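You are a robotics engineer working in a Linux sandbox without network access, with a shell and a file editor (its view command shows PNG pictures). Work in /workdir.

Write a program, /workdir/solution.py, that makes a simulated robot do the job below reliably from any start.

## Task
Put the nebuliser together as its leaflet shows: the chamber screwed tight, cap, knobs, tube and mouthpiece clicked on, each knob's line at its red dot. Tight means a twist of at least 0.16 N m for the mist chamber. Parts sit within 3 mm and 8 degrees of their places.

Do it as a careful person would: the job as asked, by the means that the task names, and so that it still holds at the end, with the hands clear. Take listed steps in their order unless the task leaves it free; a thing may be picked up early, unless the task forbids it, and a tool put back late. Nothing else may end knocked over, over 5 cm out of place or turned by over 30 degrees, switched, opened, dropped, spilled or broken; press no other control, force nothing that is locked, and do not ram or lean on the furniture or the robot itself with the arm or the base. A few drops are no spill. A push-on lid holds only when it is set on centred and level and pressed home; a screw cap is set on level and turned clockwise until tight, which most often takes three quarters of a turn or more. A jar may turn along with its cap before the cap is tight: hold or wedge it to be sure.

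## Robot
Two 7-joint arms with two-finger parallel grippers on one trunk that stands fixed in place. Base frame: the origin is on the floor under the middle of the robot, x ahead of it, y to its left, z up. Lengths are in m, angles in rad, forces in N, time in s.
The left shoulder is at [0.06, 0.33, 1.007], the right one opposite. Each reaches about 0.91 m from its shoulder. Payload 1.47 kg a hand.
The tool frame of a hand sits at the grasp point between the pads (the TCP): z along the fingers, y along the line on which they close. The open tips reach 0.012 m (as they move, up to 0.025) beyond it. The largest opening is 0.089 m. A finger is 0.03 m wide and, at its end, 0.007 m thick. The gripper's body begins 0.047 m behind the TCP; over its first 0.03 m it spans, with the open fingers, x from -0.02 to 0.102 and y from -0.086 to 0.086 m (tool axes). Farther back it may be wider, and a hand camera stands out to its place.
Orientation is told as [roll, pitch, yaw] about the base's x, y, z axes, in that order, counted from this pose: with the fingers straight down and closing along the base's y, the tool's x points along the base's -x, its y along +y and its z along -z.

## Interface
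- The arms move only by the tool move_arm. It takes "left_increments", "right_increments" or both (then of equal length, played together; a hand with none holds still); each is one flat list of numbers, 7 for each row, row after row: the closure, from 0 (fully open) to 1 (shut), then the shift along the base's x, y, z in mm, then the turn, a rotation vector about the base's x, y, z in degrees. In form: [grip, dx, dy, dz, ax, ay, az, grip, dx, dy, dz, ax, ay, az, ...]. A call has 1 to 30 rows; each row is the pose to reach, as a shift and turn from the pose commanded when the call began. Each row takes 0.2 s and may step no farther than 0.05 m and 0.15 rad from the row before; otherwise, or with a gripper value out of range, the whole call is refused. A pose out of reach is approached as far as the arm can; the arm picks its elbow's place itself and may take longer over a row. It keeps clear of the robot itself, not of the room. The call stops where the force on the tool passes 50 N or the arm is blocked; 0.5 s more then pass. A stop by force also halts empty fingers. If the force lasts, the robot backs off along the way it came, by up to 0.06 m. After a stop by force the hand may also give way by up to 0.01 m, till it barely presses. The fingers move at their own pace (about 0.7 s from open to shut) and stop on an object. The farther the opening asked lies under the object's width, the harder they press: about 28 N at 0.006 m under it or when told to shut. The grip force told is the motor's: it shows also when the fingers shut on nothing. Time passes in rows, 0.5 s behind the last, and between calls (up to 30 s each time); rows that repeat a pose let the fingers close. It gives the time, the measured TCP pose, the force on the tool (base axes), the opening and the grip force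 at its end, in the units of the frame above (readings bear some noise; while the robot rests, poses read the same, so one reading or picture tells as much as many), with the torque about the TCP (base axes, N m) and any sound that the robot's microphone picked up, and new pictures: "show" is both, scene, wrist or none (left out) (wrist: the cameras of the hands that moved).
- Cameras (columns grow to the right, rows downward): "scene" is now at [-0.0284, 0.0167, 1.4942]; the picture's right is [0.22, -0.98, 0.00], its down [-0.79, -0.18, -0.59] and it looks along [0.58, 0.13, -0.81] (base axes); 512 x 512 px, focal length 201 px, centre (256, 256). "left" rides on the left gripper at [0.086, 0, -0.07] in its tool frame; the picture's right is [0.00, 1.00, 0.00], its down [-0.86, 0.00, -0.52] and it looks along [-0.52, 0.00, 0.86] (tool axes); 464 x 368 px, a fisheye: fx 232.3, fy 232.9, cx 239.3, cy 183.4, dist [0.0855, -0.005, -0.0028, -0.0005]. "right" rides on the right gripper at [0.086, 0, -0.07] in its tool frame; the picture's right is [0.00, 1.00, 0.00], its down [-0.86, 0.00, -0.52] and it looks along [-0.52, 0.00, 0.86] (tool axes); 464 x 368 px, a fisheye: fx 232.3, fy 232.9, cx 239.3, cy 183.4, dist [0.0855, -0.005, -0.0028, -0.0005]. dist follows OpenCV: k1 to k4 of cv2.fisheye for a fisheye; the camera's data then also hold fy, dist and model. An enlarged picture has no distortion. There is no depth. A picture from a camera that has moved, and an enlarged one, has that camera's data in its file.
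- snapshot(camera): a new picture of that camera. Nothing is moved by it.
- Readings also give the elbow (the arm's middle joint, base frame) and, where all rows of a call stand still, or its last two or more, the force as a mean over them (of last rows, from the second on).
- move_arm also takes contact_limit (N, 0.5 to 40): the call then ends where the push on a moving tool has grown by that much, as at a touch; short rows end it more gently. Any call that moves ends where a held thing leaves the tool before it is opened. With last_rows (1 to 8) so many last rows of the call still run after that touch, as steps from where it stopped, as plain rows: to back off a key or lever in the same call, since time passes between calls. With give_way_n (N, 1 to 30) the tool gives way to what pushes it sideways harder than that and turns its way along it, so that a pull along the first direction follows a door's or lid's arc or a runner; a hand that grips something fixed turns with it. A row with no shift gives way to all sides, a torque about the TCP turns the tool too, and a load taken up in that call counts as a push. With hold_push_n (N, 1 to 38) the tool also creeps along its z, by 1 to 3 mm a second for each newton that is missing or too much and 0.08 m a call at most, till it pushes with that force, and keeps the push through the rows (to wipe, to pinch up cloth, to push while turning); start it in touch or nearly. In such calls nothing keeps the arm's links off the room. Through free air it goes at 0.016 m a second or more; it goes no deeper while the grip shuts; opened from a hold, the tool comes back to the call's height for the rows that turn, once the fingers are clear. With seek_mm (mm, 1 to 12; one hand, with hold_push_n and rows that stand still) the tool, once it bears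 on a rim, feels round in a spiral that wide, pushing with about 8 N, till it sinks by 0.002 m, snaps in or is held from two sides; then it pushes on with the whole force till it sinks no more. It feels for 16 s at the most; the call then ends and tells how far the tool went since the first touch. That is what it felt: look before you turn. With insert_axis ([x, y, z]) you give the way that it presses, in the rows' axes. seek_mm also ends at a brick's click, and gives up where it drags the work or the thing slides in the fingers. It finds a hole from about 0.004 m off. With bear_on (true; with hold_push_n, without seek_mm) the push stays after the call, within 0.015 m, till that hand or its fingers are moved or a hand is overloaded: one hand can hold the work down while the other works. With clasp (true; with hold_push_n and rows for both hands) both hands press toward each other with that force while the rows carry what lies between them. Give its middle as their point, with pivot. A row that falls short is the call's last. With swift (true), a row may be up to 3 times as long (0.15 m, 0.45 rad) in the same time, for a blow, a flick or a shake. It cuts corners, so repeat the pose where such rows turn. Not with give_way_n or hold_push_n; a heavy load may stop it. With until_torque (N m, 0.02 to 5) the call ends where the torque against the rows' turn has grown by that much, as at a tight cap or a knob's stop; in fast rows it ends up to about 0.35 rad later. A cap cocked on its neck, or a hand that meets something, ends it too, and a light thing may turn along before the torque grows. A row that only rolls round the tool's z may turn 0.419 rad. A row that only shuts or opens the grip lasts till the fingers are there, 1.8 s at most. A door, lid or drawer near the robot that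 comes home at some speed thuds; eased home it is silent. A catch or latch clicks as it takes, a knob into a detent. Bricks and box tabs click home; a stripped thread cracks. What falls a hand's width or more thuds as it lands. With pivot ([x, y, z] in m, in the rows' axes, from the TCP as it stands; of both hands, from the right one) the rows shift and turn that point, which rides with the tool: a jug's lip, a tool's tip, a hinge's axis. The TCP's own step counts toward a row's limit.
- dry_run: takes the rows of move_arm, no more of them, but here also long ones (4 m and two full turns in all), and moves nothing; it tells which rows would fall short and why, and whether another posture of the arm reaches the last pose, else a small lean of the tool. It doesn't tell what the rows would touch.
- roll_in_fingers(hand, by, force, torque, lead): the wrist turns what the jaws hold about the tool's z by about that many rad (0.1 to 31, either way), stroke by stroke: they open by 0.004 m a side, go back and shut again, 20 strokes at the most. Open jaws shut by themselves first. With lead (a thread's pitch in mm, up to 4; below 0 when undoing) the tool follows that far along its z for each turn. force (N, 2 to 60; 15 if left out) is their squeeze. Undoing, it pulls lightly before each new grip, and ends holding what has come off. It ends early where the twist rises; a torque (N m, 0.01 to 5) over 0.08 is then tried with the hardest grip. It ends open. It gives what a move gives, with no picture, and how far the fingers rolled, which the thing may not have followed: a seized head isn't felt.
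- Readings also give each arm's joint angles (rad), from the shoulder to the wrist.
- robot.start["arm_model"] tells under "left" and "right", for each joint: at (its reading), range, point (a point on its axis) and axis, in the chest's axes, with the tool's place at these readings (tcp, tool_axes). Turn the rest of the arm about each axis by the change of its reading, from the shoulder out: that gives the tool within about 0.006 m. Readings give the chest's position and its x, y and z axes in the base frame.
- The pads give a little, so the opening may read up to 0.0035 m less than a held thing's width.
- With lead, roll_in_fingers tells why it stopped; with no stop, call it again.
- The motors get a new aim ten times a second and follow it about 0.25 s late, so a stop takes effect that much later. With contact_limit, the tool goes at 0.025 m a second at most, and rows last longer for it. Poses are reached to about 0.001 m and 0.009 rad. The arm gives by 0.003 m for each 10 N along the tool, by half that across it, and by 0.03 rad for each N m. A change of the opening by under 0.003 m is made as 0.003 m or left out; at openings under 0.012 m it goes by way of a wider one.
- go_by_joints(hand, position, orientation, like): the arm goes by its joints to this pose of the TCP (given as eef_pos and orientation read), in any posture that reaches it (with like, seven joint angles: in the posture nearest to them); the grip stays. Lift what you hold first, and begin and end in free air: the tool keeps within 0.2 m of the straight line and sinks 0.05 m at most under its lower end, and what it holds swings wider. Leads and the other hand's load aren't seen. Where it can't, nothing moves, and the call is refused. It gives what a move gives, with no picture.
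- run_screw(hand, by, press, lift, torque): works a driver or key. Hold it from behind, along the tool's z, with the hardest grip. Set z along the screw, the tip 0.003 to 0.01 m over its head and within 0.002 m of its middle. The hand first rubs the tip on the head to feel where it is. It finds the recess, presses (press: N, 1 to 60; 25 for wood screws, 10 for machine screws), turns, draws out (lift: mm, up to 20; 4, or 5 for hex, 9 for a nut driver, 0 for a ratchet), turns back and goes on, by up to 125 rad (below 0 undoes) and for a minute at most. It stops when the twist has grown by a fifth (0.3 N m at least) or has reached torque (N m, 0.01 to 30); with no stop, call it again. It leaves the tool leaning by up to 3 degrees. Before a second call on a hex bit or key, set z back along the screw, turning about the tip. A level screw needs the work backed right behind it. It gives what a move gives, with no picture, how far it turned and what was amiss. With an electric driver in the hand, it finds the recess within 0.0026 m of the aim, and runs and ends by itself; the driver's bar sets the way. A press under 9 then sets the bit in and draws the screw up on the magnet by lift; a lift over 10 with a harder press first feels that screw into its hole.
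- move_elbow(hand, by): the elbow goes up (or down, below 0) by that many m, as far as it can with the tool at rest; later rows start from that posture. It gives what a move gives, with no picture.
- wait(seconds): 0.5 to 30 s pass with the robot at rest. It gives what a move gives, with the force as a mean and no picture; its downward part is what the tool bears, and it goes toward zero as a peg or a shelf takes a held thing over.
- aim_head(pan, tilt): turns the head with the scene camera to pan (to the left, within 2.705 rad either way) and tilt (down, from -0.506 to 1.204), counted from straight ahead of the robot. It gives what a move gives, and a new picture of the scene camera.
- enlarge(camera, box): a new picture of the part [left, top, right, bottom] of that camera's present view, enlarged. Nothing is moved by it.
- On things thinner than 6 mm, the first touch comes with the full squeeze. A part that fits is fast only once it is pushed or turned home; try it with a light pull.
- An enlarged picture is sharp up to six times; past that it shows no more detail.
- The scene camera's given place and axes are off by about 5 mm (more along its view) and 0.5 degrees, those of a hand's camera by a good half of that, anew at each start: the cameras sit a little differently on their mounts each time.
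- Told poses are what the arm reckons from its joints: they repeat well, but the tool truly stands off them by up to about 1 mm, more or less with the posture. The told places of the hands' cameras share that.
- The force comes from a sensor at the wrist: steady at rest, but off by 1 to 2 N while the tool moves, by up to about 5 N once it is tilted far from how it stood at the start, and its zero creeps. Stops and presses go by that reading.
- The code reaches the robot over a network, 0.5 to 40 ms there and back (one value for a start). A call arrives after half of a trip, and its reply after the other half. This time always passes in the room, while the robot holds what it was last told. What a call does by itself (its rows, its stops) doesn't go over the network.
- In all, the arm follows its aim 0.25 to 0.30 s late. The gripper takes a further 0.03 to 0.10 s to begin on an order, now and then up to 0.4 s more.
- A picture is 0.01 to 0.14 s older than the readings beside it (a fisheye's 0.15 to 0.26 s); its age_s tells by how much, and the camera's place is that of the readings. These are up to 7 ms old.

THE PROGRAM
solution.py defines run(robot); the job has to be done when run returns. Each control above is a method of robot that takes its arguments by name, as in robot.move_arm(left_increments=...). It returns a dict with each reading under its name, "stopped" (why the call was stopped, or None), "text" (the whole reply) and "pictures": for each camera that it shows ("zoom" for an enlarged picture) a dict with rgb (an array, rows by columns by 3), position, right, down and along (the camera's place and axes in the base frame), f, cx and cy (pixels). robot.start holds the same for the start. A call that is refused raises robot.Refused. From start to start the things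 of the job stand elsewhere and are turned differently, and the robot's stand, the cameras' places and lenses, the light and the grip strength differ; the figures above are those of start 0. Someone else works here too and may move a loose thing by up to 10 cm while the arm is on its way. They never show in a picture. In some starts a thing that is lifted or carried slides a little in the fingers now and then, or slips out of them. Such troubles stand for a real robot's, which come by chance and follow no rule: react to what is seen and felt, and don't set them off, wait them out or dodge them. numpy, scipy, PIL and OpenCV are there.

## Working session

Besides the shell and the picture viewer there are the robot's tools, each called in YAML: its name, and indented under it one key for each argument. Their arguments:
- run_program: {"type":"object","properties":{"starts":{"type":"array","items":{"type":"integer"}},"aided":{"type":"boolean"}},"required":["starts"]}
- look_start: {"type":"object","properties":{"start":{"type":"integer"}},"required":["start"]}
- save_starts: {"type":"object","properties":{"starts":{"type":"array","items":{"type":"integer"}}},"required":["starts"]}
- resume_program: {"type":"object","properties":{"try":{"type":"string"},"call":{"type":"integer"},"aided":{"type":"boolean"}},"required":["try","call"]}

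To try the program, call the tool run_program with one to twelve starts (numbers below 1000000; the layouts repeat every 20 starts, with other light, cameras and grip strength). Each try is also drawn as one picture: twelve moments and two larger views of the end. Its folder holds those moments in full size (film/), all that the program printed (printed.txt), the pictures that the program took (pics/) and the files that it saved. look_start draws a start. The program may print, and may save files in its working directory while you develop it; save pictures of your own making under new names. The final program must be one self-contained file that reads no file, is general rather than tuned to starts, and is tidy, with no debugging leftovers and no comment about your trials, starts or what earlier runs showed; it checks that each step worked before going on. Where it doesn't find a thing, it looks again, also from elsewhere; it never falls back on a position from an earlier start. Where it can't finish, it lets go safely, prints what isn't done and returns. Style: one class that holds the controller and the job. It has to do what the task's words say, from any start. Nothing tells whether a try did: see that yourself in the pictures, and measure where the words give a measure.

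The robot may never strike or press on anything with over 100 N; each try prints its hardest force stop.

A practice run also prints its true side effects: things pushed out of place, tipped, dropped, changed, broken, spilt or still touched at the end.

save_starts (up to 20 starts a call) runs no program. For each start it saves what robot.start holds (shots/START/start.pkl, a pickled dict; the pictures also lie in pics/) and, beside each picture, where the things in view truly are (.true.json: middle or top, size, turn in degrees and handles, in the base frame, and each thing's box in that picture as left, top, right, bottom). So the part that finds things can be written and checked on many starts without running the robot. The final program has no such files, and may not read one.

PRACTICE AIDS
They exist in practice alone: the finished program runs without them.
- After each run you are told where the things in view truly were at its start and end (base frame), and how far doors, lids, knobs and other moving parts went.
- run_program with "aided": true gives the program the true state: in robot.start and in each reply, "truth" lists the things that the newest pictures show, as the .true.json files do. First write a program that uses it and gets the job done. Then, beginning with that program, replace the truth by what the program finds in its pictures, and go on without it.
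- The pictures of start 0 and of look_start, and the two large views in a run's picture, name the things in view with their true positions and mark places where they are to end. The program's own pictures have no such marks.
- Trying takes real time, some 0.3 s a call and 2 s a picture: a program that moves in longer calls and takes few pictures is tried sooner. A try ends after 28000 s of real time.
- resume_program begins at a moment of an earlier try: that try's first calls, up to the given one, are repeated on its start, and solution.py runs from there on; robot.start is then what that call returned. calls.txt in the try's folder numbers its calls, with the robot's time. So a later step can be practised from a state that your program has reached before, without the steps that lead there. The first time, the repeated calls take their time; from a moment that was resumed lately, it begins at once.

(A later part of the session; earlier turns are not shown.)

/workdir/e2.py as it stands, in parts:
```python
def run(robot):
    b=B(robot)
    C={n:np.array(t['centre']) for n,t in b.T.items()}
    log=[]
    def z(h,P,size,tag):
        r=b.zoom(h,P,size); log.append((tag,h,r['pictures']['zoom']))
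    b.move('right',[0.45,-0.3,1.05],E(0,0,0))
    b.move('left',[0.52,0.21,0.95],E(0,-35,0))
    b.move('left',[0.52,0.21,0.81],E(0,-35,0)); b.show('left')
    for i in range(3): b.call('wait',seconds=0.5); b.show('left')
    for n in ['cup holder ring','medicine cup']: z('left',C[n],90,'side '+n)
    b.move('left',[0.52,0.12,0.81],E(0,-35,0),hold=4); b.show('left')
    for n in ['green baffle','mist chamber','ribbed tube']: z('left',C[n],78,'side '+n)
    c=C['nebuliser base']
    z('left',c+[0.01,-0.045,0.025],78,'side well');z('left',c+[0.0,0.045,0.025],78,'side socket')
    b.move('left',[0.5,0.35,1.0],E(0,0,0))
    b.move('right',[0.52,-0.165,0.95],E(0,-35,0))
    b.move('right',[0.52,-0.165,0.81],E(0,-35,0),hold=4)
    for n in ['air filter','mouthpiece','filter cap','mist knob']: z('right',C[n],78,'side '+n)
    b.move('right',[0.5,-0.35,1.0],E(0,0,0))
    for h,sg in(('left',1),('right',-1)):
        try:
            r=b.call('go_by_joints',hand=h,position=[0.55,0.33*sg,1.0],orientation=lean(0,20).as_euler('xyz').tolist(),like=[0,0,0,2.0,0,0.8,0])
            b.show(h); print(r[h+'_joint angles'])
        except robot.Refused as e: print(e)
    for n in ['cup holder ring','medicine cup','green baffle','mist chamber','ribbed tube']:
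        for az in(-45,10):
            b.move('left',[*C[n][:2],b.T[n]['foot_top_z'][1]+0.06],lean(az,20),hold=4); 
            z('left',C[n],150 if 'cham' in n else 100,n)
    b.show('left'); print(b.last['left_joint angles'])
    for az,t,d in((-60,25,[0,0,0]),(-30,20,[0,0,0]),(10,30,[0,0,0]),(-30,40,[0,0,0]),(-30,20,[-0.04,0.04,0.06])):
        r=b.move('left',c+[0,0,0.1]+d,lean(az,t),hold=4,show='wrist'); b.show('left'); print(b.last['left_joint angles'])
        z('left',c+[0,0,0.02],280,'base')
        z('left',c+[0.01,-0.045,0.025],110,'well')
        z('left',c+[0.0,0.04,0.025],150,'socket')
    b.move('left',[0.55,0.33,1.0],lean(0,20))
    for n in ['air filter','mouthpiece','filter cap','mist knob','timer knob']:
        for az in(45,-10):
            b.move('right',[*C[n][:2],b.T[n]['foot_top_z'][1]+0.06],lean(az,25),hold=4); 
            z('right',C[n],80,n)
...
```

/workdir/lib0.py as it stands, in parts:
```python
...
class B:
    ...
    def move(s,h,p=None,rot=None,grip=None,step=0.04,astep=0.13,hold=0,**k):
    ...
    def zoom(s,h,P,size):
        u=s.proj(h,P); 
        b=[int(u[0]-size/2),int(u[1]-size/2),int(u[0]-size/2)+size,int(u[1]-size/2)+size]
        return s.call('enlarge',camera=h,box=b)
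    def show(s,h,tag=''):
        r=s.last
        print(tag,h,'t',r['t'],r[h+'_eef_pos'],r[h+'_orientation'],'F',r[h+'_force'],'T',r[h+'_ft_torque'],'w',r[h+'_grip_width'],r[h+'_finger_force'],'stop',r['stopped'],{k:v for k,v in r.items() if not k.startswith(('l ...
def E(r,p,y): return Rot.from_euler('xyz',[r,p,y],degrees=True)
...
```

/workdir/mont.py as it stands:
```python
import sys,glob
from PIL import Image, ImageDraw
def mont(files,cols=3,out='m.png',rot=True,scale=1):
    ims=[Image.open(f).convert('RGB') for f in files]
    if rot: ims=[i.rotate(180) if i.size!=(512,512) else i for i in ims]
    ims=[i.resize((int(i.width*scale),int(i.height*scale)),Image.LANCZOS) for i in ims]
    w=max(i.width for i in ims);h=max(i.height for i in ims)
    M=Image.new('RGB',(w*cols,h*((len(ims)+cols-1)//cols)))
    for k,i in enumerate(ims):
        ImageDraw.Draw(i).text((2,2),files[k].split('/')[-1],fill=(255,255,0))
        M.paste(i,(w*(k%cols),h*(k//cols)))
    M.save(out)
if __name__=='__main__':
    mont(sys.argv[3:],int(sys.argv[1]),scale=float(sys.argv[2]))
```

run_program:
  starts: [7]
  aided: true

```text
start 7: the program crashed; ended at 67 s after 58 calls; force stops 0; side effects: none; picture: runs/004_start7/film.png
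truly, at the start (base frame, m): nebuliser base middle [0.69, 0.02, 0.785], turned -90.0 degrees; cup holder ring middle [0.595, 0.17, 0.758], turned -90.0 degrees; medicine cup middle [0.595, 0.255, 0.766], turned -90.0 degrees; green baffle middle [0.68, 0.17, 0.773], turned -90.0 degrees; air filter middle [0.68, -0.13, 0.761], turned -90.0 degrees; mist chamber middle [0.7, 0.255, 0.791], turned -90.0 degrees; ribbed tube middle [0.765, 0.175, 0.782], turned -90.0 degrees; mouthpiece middle [0.76, -0.13, 0.775], turned -90.0 degrees; filter cap middle [0.68, -0.2, 0.763], turned -90.0 degrees; mist knob middle [0.6, -0.13, 0.759], turned -90.0 degrees; timer knob middle [0.6, -0.2, 0.759], turned -90.0 degrees; plaster pack middle [0.565, 0.42, 0.748], turned -87.0 degrees; folded green t-shirt middle [0.661, -0.425, 0.771], turned -89.0 degrees; nebuliser parts board middle [0.68, 0.02, 0.751], turned -90.0 degrees; folded green t-shirt middle [0.66, -0.434, 0.75], turned -91.0 degrees
truly, at the end (base frame, m): nebuliser base middle [0.69, 0.02, 0.785], turned -90.0 degrees; cup holder ring middle [0.581, 0.095, 0.758], turned -84.0 degrees; medicine cup middle [0.595, 0.255, 0.766], turned -90.0 degrees; green baffle middle [0.68, 0.17, 0.773], turned -90.0 degrees; air filter middle [0.68, -0.13, 0.761], turned -90.0 degrees; mist chamber middle [0.7, 0.255, 0.791], turned -90.0 degrees; ribbed tube middle [0.765, 0.175, 0.782], turned -90.0 degrees; mouthpiece middle [0.76, -0.13, 0.775], turned -90.0 degrees; filter cap middle [0.68, -0.2, 0.763], turned -90.0 degrees; mist knob middle [0.6, -0.13, 0.759], turned -90.0 degrees; timer knob middle [0.6, -0.2, 0.759], turned -90.0 degrees; nebuliser parts board middle [0.68, 0.02, 0.751], turned -90.0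 degrees; folded green t-shirt middle [0.661, -0.425, 0.771], turned -89.0 degrees; folded green t-shirt middle [0.66, -0.434, 0.75], turned -91.0 degrees; nebuliser leaflet middle [1.029, 0.099, 0.873], turned -94.0 degrees; gauze pack middle [0.64, 0.415, 0.748], turned -94.0 degrees
z of": [1.745, -4.189]}
 left t 22.6 [0.55, 0.3299, 0.9995] [0.0, 0.349, -3.14] F [-0.9, 0.2, -0.3] T [-0.03, -0.14, 0.0] w 0.0888 0.0 stop None {}
[0.019, -0.187, -0.017, 2.267, -0.005, 0.712, 0.005]
 right t 26.2 [0.5497, -0.3304, 1.0002] [0.002, 0.349, -3.138] F [-0.3, -0.4, -0.1] T [0.06, -0.02, 0.02] w 0.0888 0.0 stop None {}
[0.002, -0.188, -0.002, 2.265, -0.002, 0.714, -0.003]
 left t 55.9 [0.7649, 0.1743, 0.874] [0.005, 0.347, -2.965] F [-0.4, 0.1, -0.6] T [-0.03, -0.09, -0.01] w 0.0888 0.1 stop None {"left joints allow a turn about the tool's z of": [3.84, -2.967]}
[0.443, 0.761, -0.274, 1.353, 0.066, 0.731, 0.405]
 left t 59.3 [0.6903, 0.0204, 0.8851] [-0.004, 0.438, 2.095] F [-0.7, 0.8, 0.3] T [-0.1, -0.09, 0.0] w 0.0888 0.0 stop None {"left joints allow a turn about the tool's z of": [2.793, -4.189]}
[0.201, 0.658, 0.258, 1.511, 0.178, 0.646, -0.791]
 left t 61.8 [0.6898, 0.02, 0.8851] [0.0, 0.351, 2.621] F [-0.5, 0.8, -0.2] T [-0.13, -0.09, -0.03] w 0.0888 0.2 stop None {"left joints allow a turn about the tool's z of": [3.491, -3.665]}
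[0.469, 0.635, -0.021, 1.51, 0.059, 0.648, -0.106]
 left t 64.5 [0.6896, 0.02, 0.8854] [0.002, 0.52, -2.971] F [-0.5, 0.2, -0.7] T [-0.02, -0.13, -0.02] w 0.0888 0.2 stop None {"left joints allow a turn about the tool's z of": [4.363, -2.793]}
[0.887, 0.67, -0.457, 1.58, -0.124, 0.552, 0.84]
 left t 67.2 [0.6904, 0.0202, 0.8846] [-0.004, 0.703, 2.616] F [-1.1, 1.0, -0.1] T [-0.13, -0.15, -0.03] w 0.0888 0.0 stop None {"left joints allow a turn about the tool's z of": [3.84, -4.014]}
[0.297, 0.564, 0.157, 1.855, -0.134, 0.03, 0.007]
Traceback (most recent call last):
  File "solution.py", line 81, in run
    z('left',c+[0,0,0.02],280,'base')
    ~^^^^^^^^^^^^^^^^^^^^^^^^^^^^^^^^
  File "solution.py", line 54, in z
    r=b.zoom(h,P,size); log.append((tag,h,r['pictures']['zoom']))
  File "solution.py", line 43, in zoom
    return s.call('enlarge',camera=h,box=b)
           ~~~~~~^^^^^^^^^^^^^^^^^^^^^^^^^^
  File "solution.py", line 18, in call
    r=getattr(s.r,n)(**k)
Refused: 386 is not a number from 0 to 368
```

```bash
cd /workdir; ls runs/004_start7 runs/004_start7/pics/*.png | tr '\n' ' ' | sed 's#runs/004_start7/pics/##g'; head -12 runs/004_start7/printed.txt | cut -c1-200
```

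```text
000_left.png 000_right.png 000_scene.png 008_zoom.png 009_zoom.png 011_zoom.png 012_zoom.png 013_zoom.png 014_zoom.png 015_zoom.png 020_zoom.png 021_zoom.png 022_zoom.png 023_zoom.png 030_zoom.png 033_zoom.png 035_zoom.png 038_zoom.png 040_zoom.png 043_zoom.png 045_zoom.png 048_zoom.png 050_zoom.png 053_zoom.png 054_left.png 055_zoom.png 056_zoom.png 057_zoom.png 058_left.png 060_zoom.png 061_zoom.png 062_zoom.png 063_left.png 064_zoom.png 065_zoom.png 066_zoom.png 067_left.png  runs/004_start7: calls.txt film film.png pics printed.txt solution.py  left t 4.2 [0.5209, 0.2106, 0.8091] [0.0, -0.611, -0.002] F [-0.9, 0.2, -0.5] T [-0.02, -0.15, -0.01] w 0.0888 0.0 stop None {"left joints allow a turn about the tool's z of": [3.316, -4.189]}
 left t 5.2 [0.5207, 0.2105, 0.8093] [0.0, -0.611, -0.002] F [-0.8, 0.2, -0.4] T [-0.02, -0.14, -0.01] w 0.0888 0.2 stop None {}
 left t 6.3 [0.5207, 0.2105, 0.8093] [0.0, -0.611, -0.002] F [-0.8, 0.3, -0.4] T [-0.04, -0.14, -0.03] w 0.0888 0.1 stop None {}
 left t 7.3 [0.5207, 0.2105, 0.8093] [0.0, -0.611, -0.002] F [-0.7, 0.3, -0.3] T [-0.03, -0.11, -0.03] w 0.0888 0.1 stop None {}
 left t 9.3 [0.5195, 0.1203, 0.8099] [0.0, -0.611, -0.002] F [-0.9, 0.4, -0.3] T [-0.05, -0.13, -0.02] w 0.0888 0.1 stop None {"left joints allow a turn about the tool's z of": [1.745, -4.189]}
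 left t 22.6 [0.55, 0.3299, 0.9995] [0.0, 0.349, -3.14] F [-0.9, 0.2, -0.3] T [-0.03, -0.14, 0.0] w 0.0888 0.0 stop None {}
[0.019, -0.187, -0.017, 2.267, -0.005, 0.712, 0.005]
 right t 26.2 [0.5497, -0.3304, 1.0002] [0.002, 0.349, -3.138] F [-0.3, -0.4, -0.1] T [0.06, -0.02, 0.02] w 0.0888 0.0 stop None {}
[0.002, -0.188, -0.002, 2.265, -0.002, 0.714, -0.003]
 left t 55.9 [0.7649, 0.1743, 0.874] [0.005, 0.347, -2.965] F [-0.4, 0.1, -0.6] T [-0.03, -0.09, -0.01] w 0.0888 0.1 stop None {"left joints allow a turn about the tool's z of": [3.84, -2.967]}
[0.443, 0.761, -0.274, 1.353, 0.066, 0.731, 0.405]
 left t 59.3 [0.6903, 0.0204, 0.8851] [-0.004, 0.438, 2.095] F [-0.7, 0.8, 0.3] T [-0.1, -0.09, 0.0] w 0.0888 0.0 stop None {"left joints allow a turn about the tool's z of": [2.793, -4.189]}
```

```bash
cd /workdir; P=runs/004_start7/pics; python3 mont.py 4 0.85 $P/0{08,09,11,12,13,14,15,20,21,22,23}*.png $P/058_left.png
```

```text
(no output)
```

View /workdir/m.png

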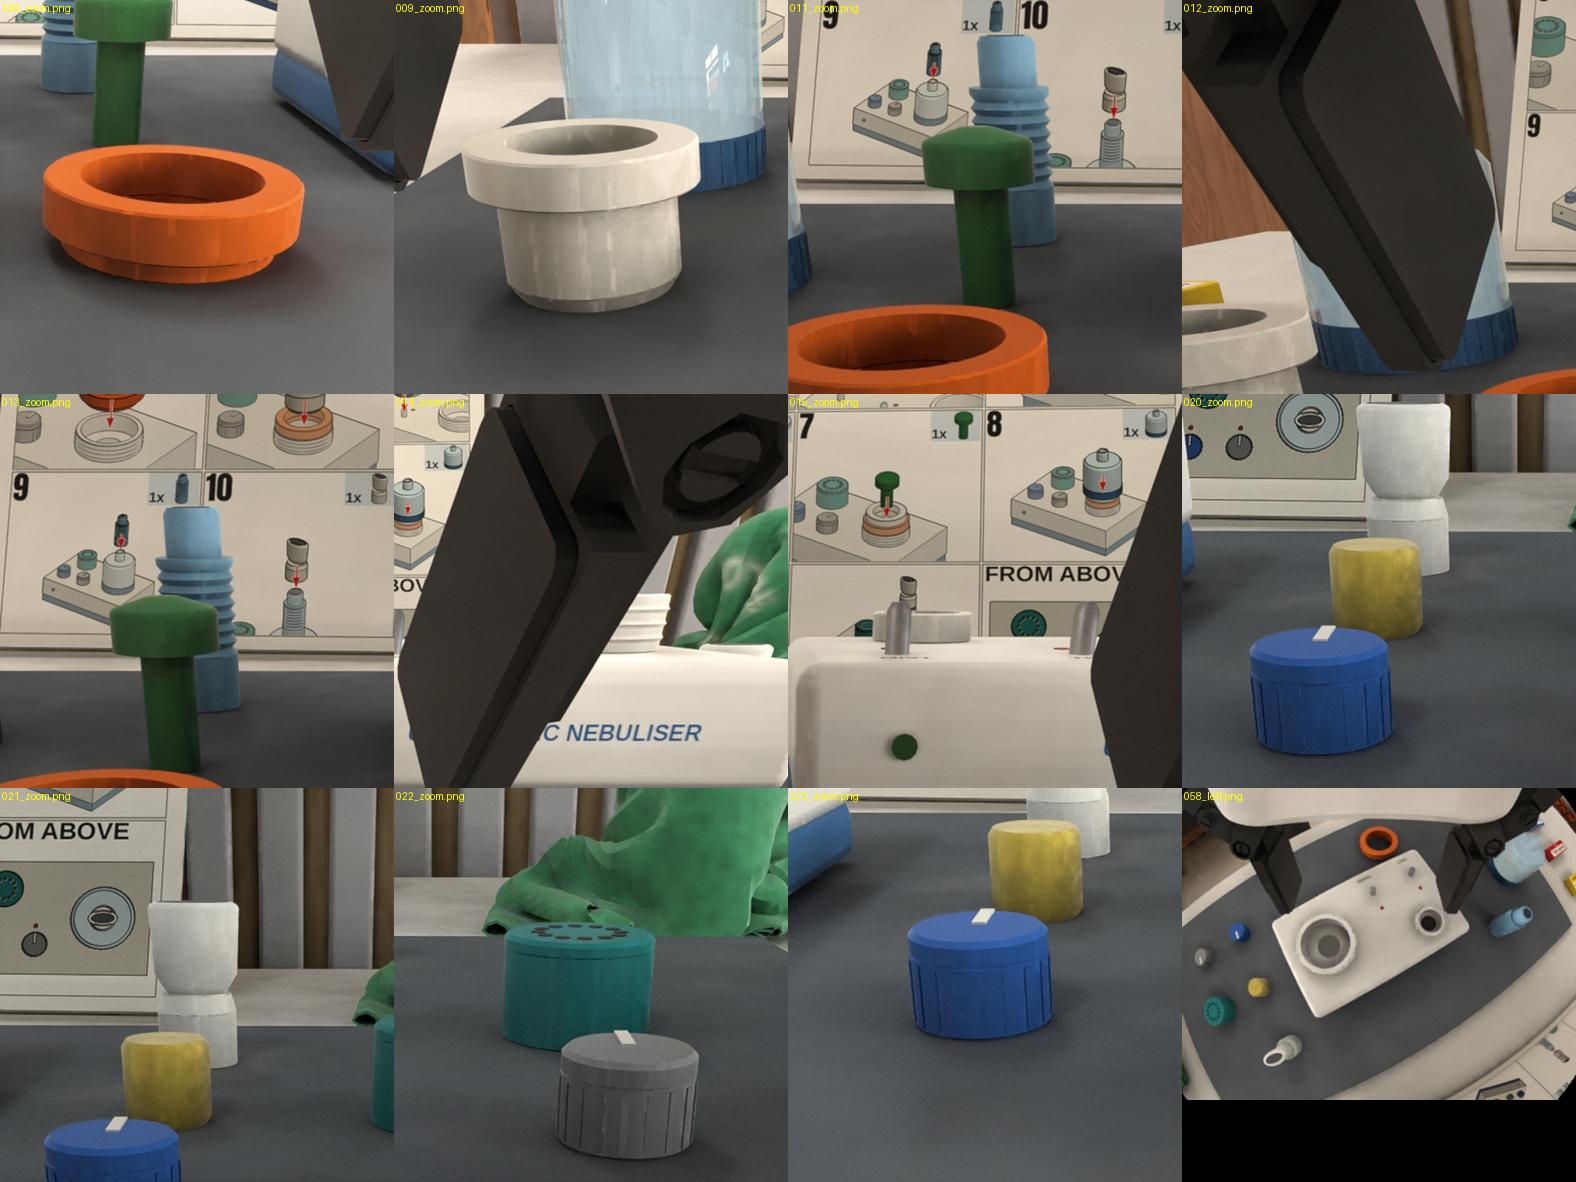

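```bash
cd /workdir; python3 - <<'E'
s=open('lib0.py').read()
s=s.replace("b=[int(u[0]-size/2),int(u[1]-size/2),int(u[0]-size/2)+size,int(u[1]-size/2)+size]","x=int(np.clip(u[0]-size/2,0,464-size));y=int(np.clip(u[1]-size/2,0,368-size)); b=[x,y,x+size,y+size]")
s=s.replace("not k.startswith(('left_','right_','chest','head'))","not k.startswith(('left_','right_','chest','head')) and 'allow' not in k")
open('lib0.py','w').write(s)
s=open('e2.py').read()
a=s.index("    b.move('left',[0.52,0.21,0.95]"); c=s.index("    for h,sg in")
s=s[:a]+'''    c=C['nebuliser base']
    def side(h,n,P,az,d,zz,size):
        p=np.array(P)-d*np.array([np.cos(np.radians(az)),np.sin(np.radians(az)),0]); p[2]=0.92
        b.move(h,p,E(0,-35,az)); p[2]=zz
        b.move(h,p,E(0,-35,az),hold=4); z(h,P,size,'side '+n); p[2]=0.92; b.move(h,p)
    for n,az,d,zz,size in(('cup holder ring',0,0.06,0.80,120),('medicine cup',0,0.06,0.80,120),('green baffle',10,0.07,0.815,100),('mist chamber',-50,0.1,0.83,130),('ribbed tube',-15,0.08,0.87,110)):
        side('left',n,C[n],az,d,zz,size)
    side('left','socket',c+[0,0.04,0.025],-10,0.09,0.84,110)
    b.move('left',[0.5,0.35,1.0],E(0,0,0))
    for n,az,d,zz,size in(('mouthpiece',85,0.08,0.82,100),('mouthpiece',30,0.07,0.82,100),('filter cap',40,0.06,0.81,80),('air filter',10,0.06,0.81,80),('mist knob',0,0.05,0.80,80)):
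        side('right',n,C[n],az,d,zz,size)
    side('right','well',c+[0.01,-0.045,0.025],20,0.08,0.84,100)
    b.move('right',[0.5,-0.35,1.0],E(0,0,0))
'''+s[c:]
s=s.replace("hold=4,show='wrist'); b.show('left'); print(b.last['left_joint angles'])","hold=4)")
open('e2.py','w').write(s)
E
cat lib0.py e2.py > solution.py
```

```text
(no output)
```

run_program:
  starts: [2]
  aided: true

```text
start 2: the program ran to its end; ended at 168 s after 138 calls; force stops 0; side effects: none; picture: runs/005_start2/film.png
truly, at the start (base frame, m): nebuliser base middle [0.69, 0.02, 0.785], turned -90.0 degrees; cup holder ring middle [0.595, 0.17, 0.758], turned -90.0 degrees; medicine cup middle [0.595, 0.255, 0.766], turned -90.0 degrees; green baffle middle [0.68, 0.17, 0.773], turned -90.0 degrees; air filter middle [0.68, -0.13, 0.761], turned -90.0 degrees; mist chamber middle [0.7, 0.255, 0.791], turned -90.0 degrees; ribbed tube middle [0.765, 0.175, 0.782], turned -90.0 degrees; mouthpiece middle [0.76, -0.13, 0.775], turned -90.0 degrees; filter cap middle [0.68, -0.2, 0.763], turned -90.0 degrees; mist knob middle [0.6, -0.13, 0.759], turned -90.0 degrees; timer knob middle [0.6, -0.2, 0.759], turned -90.0 degrees; plaster pack middle [0.565, 0.42, 0.748], turned -87.0 degrees; nebuliser parts board middle [0.68, 0.02, 0.751], turned -90.0 degrees
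truly, at the end (base frame, m): nebuliser base middle [0.69, 0.02, 0.785], turned -90.0 degrees; cup holder ring middle [0.579, 0.085, 0.758], turned -90.0 degrees; medicine cup middle [0.595, 0.255, 0.766], turned -90.0 degrees; green baffle middle [0.68, 0.17, 0.773], turned -90.0 degrees; air filter middle [0.68, -0.13, 0.761], turned -90.0 degrees; mist chamber middle [0.7, 0.255, 0.791], turned -90.0 degrees; ribbed tube middle [0.765, 0.175, 0.782], turned -90.0 degrees; mouthpiece middle [0.76, -0.13, 0.775], turned -90.0 degrees; filter cap middle [0.68, -0.2, 0.763], turned -90.0 degrees; mist knob middle [0.6, -0.13, 0.759], turned -90.0 degrees; timer knob middle [0.6, -0.2, 0.759], turned -90.0 degrees; nebuliser parts board middle [0.68, 0.02, 0.751], turned -90.0 degrees; nebuliser leaflet middle [0.962, 0.127, 0.873], turned -88.0 degrees; plaster pack middle [0.565, 0.42, 0.748], turned -87.0 degrees; gauze pack middle [0.64, 0.415, 0.748], turned -94.0 degrees; ointment pack middle [0.715, 0.42, 0.748], turned -88.0 degrees
 left t 69.0 [0.5501, 0.3301, 0.9999] [0.0, 0.353, -3.136] F [-0.3, 0.4, -0.9] T [-0.05, -0.08, -0.04] w 0.0888 0.1 stop None {}
[-0.026, -0.188, 0.026, 2.267, 0.007, 0.71, 0.0]
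 right t 72.4 [0.5501, -0.3302, 0.9996] [0.004, 0.348, -3.14] F [-0.2, -0.2, 0.3] T [0.03, -0.01, 0.02] w 0.0888 0.1 stop None {}
[-0.002, -0.185, 0.002, 2.264, -0.003, 0.716, 0.002]
 left t 102.3 [0.7651, 0.1748, 0.8741] [0.005, 0.351, -2.967] F [-0.3, 0.4, -0.1] T [-0.03, -0.04, -0.04] w 0.0888 0.0 stop None {}
[0.45, 0.761, -0.286, 1.356, 0.075, 0.724, 0.4]
 right t 152.3 [0.6904, 0.02, 0.8849] [-0.002, 0.525, -2.099] F [0.0, -0.1, 0.2] T [0.01, 0.0, 0.0] w 0.0888 0.1 stop None {}
[0.342, 0.675, 0.147, 1.499, 0.38, 0.565, -0.887]
 right t 154.8 [0.6897, 0.0198, 0.8854] [0.002, 0.441, -2.613] F [-0.1, -0.3, 0.2] T [0.05, -0.01, 0.02] w 0.0888 0.1 stop None {}
[0.663, 0.667, -0.195, 1.515, 0.227, 0.534, -0.162]
 right t 157.6 [0.6906, 0.0208, 0.8845] [0.002, 0.607, 2.97] F [-0.3, -0.7, 0.1] T [0.09, -0.04, 0.07] w 0.0888 0.1 stop None {}
[1.147, 0.834, -0.744, 1.513, 0.14, 0.527, 0.773]
 right t 160.3 [0.6892, 0.0195, 0.8853] [-0.002, 0.785, -2.621] F [-0.3, -0.3, 0.2] T [0.04, -0.01, 0.02] w 0.0888 0.0 stop None {}
[0.482, 0.611, 0.031, 1.827, 0.028, -0.082, -0.049]
 right t 162.3 [0.7203, 0.0903, 0.8845] [-0.002, 0.436, -2.62] F [-0.2, -0.2, 0.2] T [0.04, -0.03, 0.01] w 0.0888 0.0 stop None {}
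[0.595, 0.918, -0.042, 1.066, 0.017, 0.719, 0.044]
 right t 164.4 [0.7203, 0.0902, 0.8846] [-0.002, 0.436, -2.62] F [-0.2, -0.2, 0.3] T [0.02, -0.03, 0.01] w 0.0528 0.0 stop None {}
 right t 166.2 [0.7203, 0.0902, 0.8846] [-0.002, 0.436, -2.62] F [-0.3, -0.3, 0.2] T [0.04, -0.04, 0.01] w 0.0269 0.0 stop None {}
 right t 168.0 [0.7203, 0.0903, 0.8846] [-0.002, 0.436, -2.62] F [-0.3, -0.2, 0.2] T [0.03, -0.03, 0.0] w 0.0 23.0 stop None {}
```

```bash
cd /workdir; cp runs/005_start2/geo.pkl .; cat > v1.py <<'E'
import pickle,numpy as np,cv2
L=pickle.load(open('geo.pkl','rb'))
print([(i,l[0]) for i,l in enumerate(L)])
def tile(ims,cols,out='m.png'):
    h=max(i.shape[0] for i in ims);w=max(i.shape[1] for i in ims)
    M=np.zeros((h*((len(ims)+cols-1)//cols),w*cols,3),np.uint8)
    for k,i in enumerate(ims): M[h*(k//cols):h*(k//cols)+i.shape[0],w*(k%cols):w*(k%cols)+i.shape[1]]=i
    cv2.imwrite(out,M[:,:,::-1])
C={'cup holder ring':(0.595,0.17),'medicine cup':(0.595,0.255),'green baffle':(0.68,0.17),'air filter':(0.68,-0.13),'mist chamber':(0.7,0.255),'ribbed tube':(0.765,0.175),'mouthpiece':(0.76,-0.13),'filter cap':(0.68,-0.2),'mist knob':(0.6,-0.13),'timer knob':(0.6,-0.2)}
if __name__=='__main__':
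    tile([cv2.resize(l[2]['rgb'][::-1,::-1],(380,380),interpolation=cv2.INTER_AREA) for l in L[:12]],4)
E
python3 v1.py
```

```text
[(0, 'side cup holder ring'), (1, 'side medicine cup'), (2, 'side green baffle'), (3, 'side mist chamber'), (4, 'side ribbed tube'), (5, 'side socket'), (6, 'side mouthpiece'), (7, 'side mouthpiece'), (8, 'side filter cap'), (9, 'side air filter'), (10, 'side mist knob'), (11, 'side well'), (12, 'cup holder ring'), (13, 'cup holder ring'), (14, 'medicine cup'), (15, 'medicine cup'), (16, 'green baffle'), (17, 'green baffle'), (18, 'mist chamber'), (19, 'mist chamber'), (20, 'ribbed tube'), (21, 'ribbed tube'), (22, 'base'), (23, 'well'), (24, 'socket'), (25, 'base'), (26, 'well'), (27, 'socket'), (28, 'base'), (29, 'well'), (30, 'socket'), (31, 'base'), (32, 'well'), (33, 'socket'), (34, 'base'), (35, 'well'), (36, 'socket'), (37, 'air filter'), (38, 'air filter'), (39, 'mouthpiece'), (40, 'mouthpiece'), (41, 'filter cap'), (42, 'filter cap'), (43, 'mist knob'), (44, 'mist knob'), (45, 'timer knob'), (46, 'timer knob'), (47, 'base'), (48, 'well'), (49, 'socket'), (50, 'base'), (51, 'well'), (52, 'socket'), (53, 'base'), (54, 'well'), (55, 'socket'), (56, 'base'), (57, 'well'), (58, 'socket'), (59, 'base'), (60, 'well'), (61, 'socket')]
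```

View /workdir/m.png

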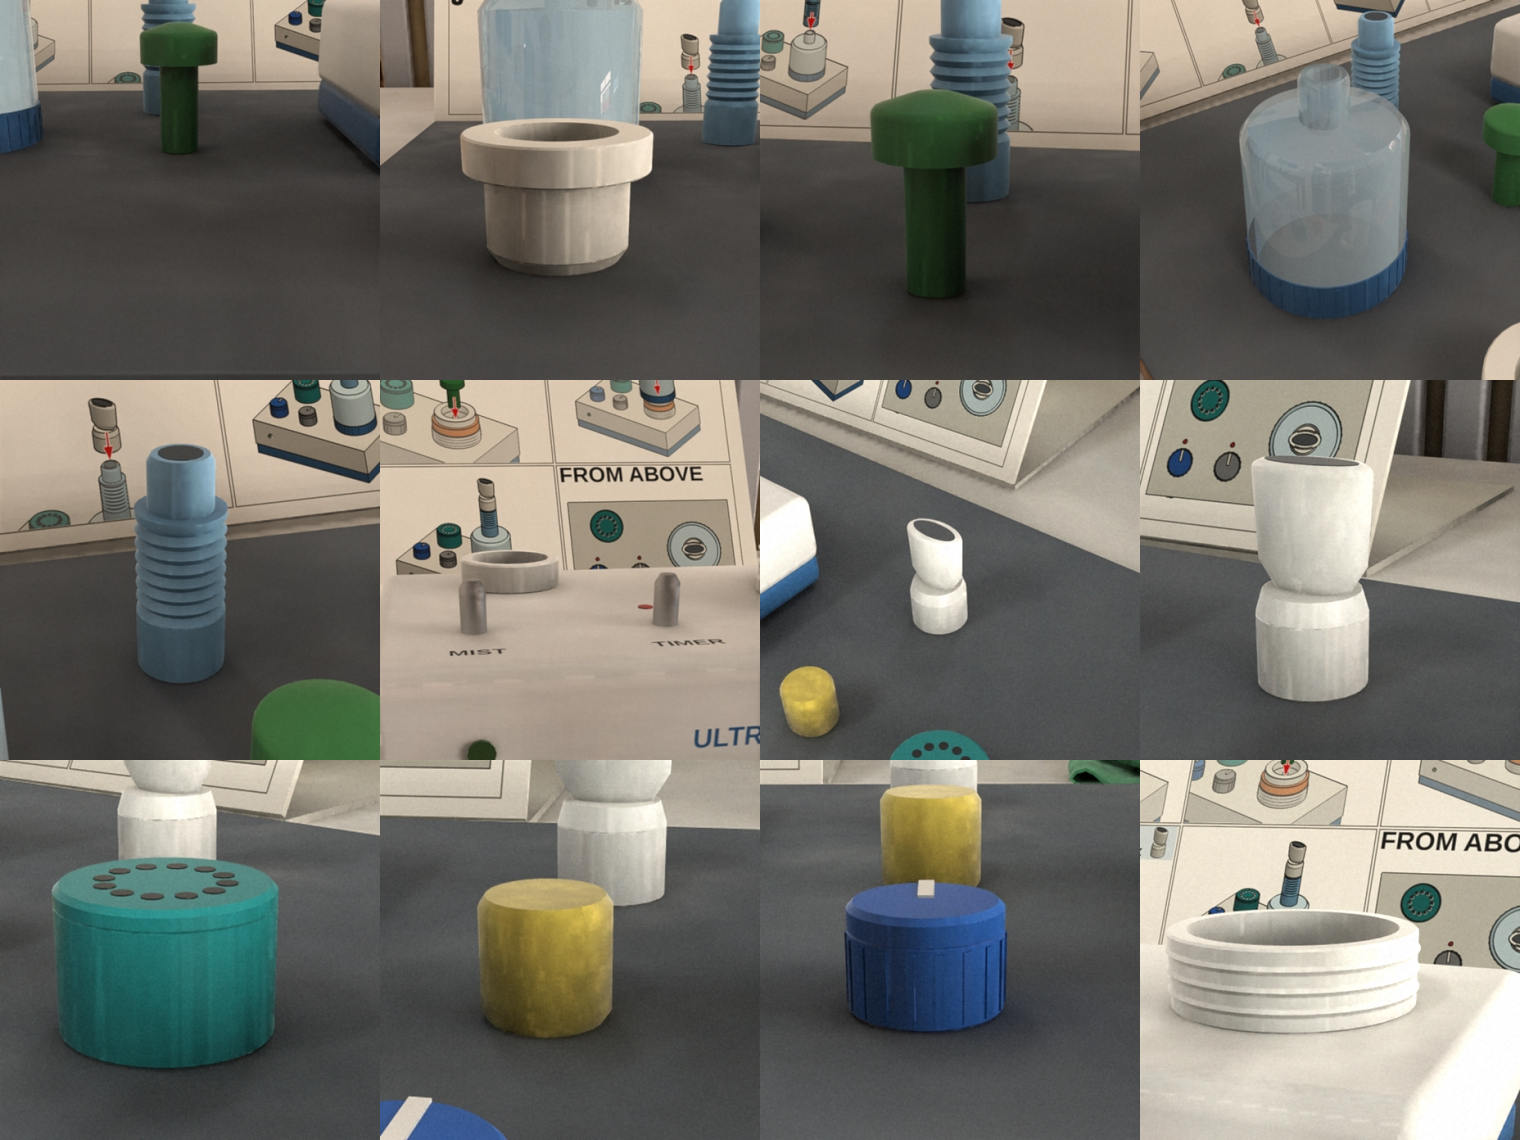

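```bash
cd /workdir; cat > v2.py <<'E'
import pickle,numpy as np,cv2
from scipy.spatial.transform import Rotation as Rot
from scipy.optimize import least_squares
L=pickle.load(open('geo.pkl','rb'))
def tile(ims,cols,out='m.png'):
    h=max(i.shape[0] for i in ims);w=max(i.shape[1] for i in ims)
    M=np.zeros((h*((len(ims)+cols-1)//cols),w*cols,3),np.uint8)
    for k,i in enumerate(ims): M[h*(k//cols):h*(k//cols)+i.shape[0],w*(k%cols):w*(k%cols)+i.shape[1]]=i
    cv2.imwrite(out,M[:,:,::-1])
C={'cup holder ring':(0.595,0.17),'medicine cup':(0.595,0.255),'green baffle':(0.68,0.17),'air filter':(0.68,-0.13),'mist chamber':(0.7,0.255),'ribbed tube':(0.765,0.175),'mouthpiece':(0.76,-0.13),'filter cap':(0.68,-0.2),'mist knob':(0.6,-0.13),'timer knob':(0.6,-0.2)}
def cam(p,c):
    A=np.array([p['right'],p['down'],p['along']]); U,_,V=np.linalg.svd(A);A=U@V
    return p['position']+c[:3]@A, Rot.from_rotvec(c[3:]).as_matrix()@A
def proj(p,c,P):
    o,A=cam(p,c); q=(P-o)@A.T
    return q[...,:2]/q[...,2:]*p['f']+[p['cx'],p['cy']]-0.5
obs=[]
for t,h,p in L:
    if 'socket' in t:
        im=p['rgb'].astype(float); m=(im[...,0]>1.8*im[...,1])&(im[...,0]>70)&(im[...,2]>0.7*im[...,1])
        n,lab,st,ce=cv2.connectedComponentsWithStats(m.astype(np.uint8))
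        for k,P in enumerate([(0.68,0.085,0.805),(0.68,0.04,0.805)]):
            u=proj(p,np.zeros(6),np.array(P)); 
            d=[(np.linalg.norm(ce[i]-u),i) for i in range(1,n) if st[i,4]>30]
            if d and min(d)[0]<45: obs.append((h,p,k,ce[min(d)[1]]))
def res(x):
    c={'left':x[:6],'right':x[6:12]}
    return np.concatenate([proj(p,c[h],x[12+3*k:15+3*k])-u for h,p,k,u in obs]+[x[:12]/np.tile([.003]*3+[.005]*3,2)*0.5])
r=least_squares(res,np.r_[np.zeros(12),0.68,0.085,0.805,0.68,0.04,0.805],x_scale=1e-3)
CAL={'left':r.x[:6],'right':r.x[6:12]}
def grid(im,x0,z1,s):
    im=im.copy(); o=im.copy()
    for x in range(-100,101,5):
        cv2.line(o,(int((x-x0)*s),0),(int((x-x0)*s),im.shape[0]),(255,255,0) if x%10==0 else (255,0,255),1)
    for z in range(-100,101,5):
        cv2.line(o,(0,int((z1-z)*s)),(im.shape[1],int((z1-z)*s)),(255,255,0) if z%10==0 else (255,0,255),1)
    im=cv2.addWeighted(im,0.75,o,0.25,0)
    for z in range(-100,101,10):
        cv2.putText(im,str(z),(0,int((z1-z)*s)),0,0.35,(255,0,0));cv2.putText(im,str(z),(int((z-x0)*s),10),0,0.35,(255,0,0))
    return im
if __name__=='__main__':
    print(len(obs),np.round(r.x*1000,2),np.round(r.fun,1))
    ims=[]
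    for i,c in [(1,None),(2,None),(3,None),(4,None),(7,None),(8,None),(9,None),(10,None)]:
        t,h,p=L[i]; c=np.array([*C[t[5:]],0.751]); o,A=cam(p,CAL[h]); d=c-o; e=np.array([d[1],-d[0],0]);e/=np.linalg.norm(e)
        W={1:50,2:55,3:95,4:75,7:60}.get(i,40); s=380/W; z1=W-8
        X,Z=np.meshgrid(np.arange(380)/s-W/2,z1-np.arange(380)/s)
        u=proj(p,CAL[h],c+X[...,None]*e/1000+Z[...,None]*np.array([0,0,1e-3])).astype(np.float32)
        ims.append(grid(cv2.remap(p['rgb'],u[...,0],u[...,1],cv2.INTER_CUBIC),-W/2,z1,s))
    tile(ims,4)
    ims=[]
    for i,z in((50,0.8048),(50,0.819)):
        t,h,p=L[i]; s=4
        X,Y=np.meshgrid(np.arange(760)/s-95,60-np.arange(480)/s)
        u=proj(p,CAL[h],np.stack([0.69+Y/1000,0.02-X/1000,X*0+z],-1)).astype(np.float32)
        ims.append(grid(cv2.remap(p['rgb'],u[...,0],u[...,1],cv2.INTER_CUBIC),-95,60,s))
    tile(ims,2,'m1.png')
E
python3 v2.py
```

```text
21 [-2.5500e+00  7.7000e-01  2.0800e+00 -4.2500e+00  6.0000e-01  3.1700e+00
 -4.6300e+00 -8.3000e-01  2.3800e+00  3.8200e+00 -4.1700e+00 -7.1000e-01
  6.8238e+02  8.4090e+01  8.0259e+02  6.8256e+02  3.8200e+01  8.0307e+02] [ 1.  -0.1  0.2 -0.6  0.4 -0.7 -0.9  0.1 -0.4  0.2 -0.6  0.8  0.   1.
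 -0.3 -0.3 -0.1 -0.6  0.2 -0.   0.1  0.1 -0.1  0.2 -0.3 -0.1  0.2 -0.
  0.2  0.2 -0.1 -0.7 -0.2 -0.9 -0.1  0.7 -0.1  0.3  0.1 -0.   0.4  0.5
 -0.4  0.1  0.3 -0.4  0.1  0.3 -0.8 -0.1  0.4  0.4 -0.4 -0.1]
```

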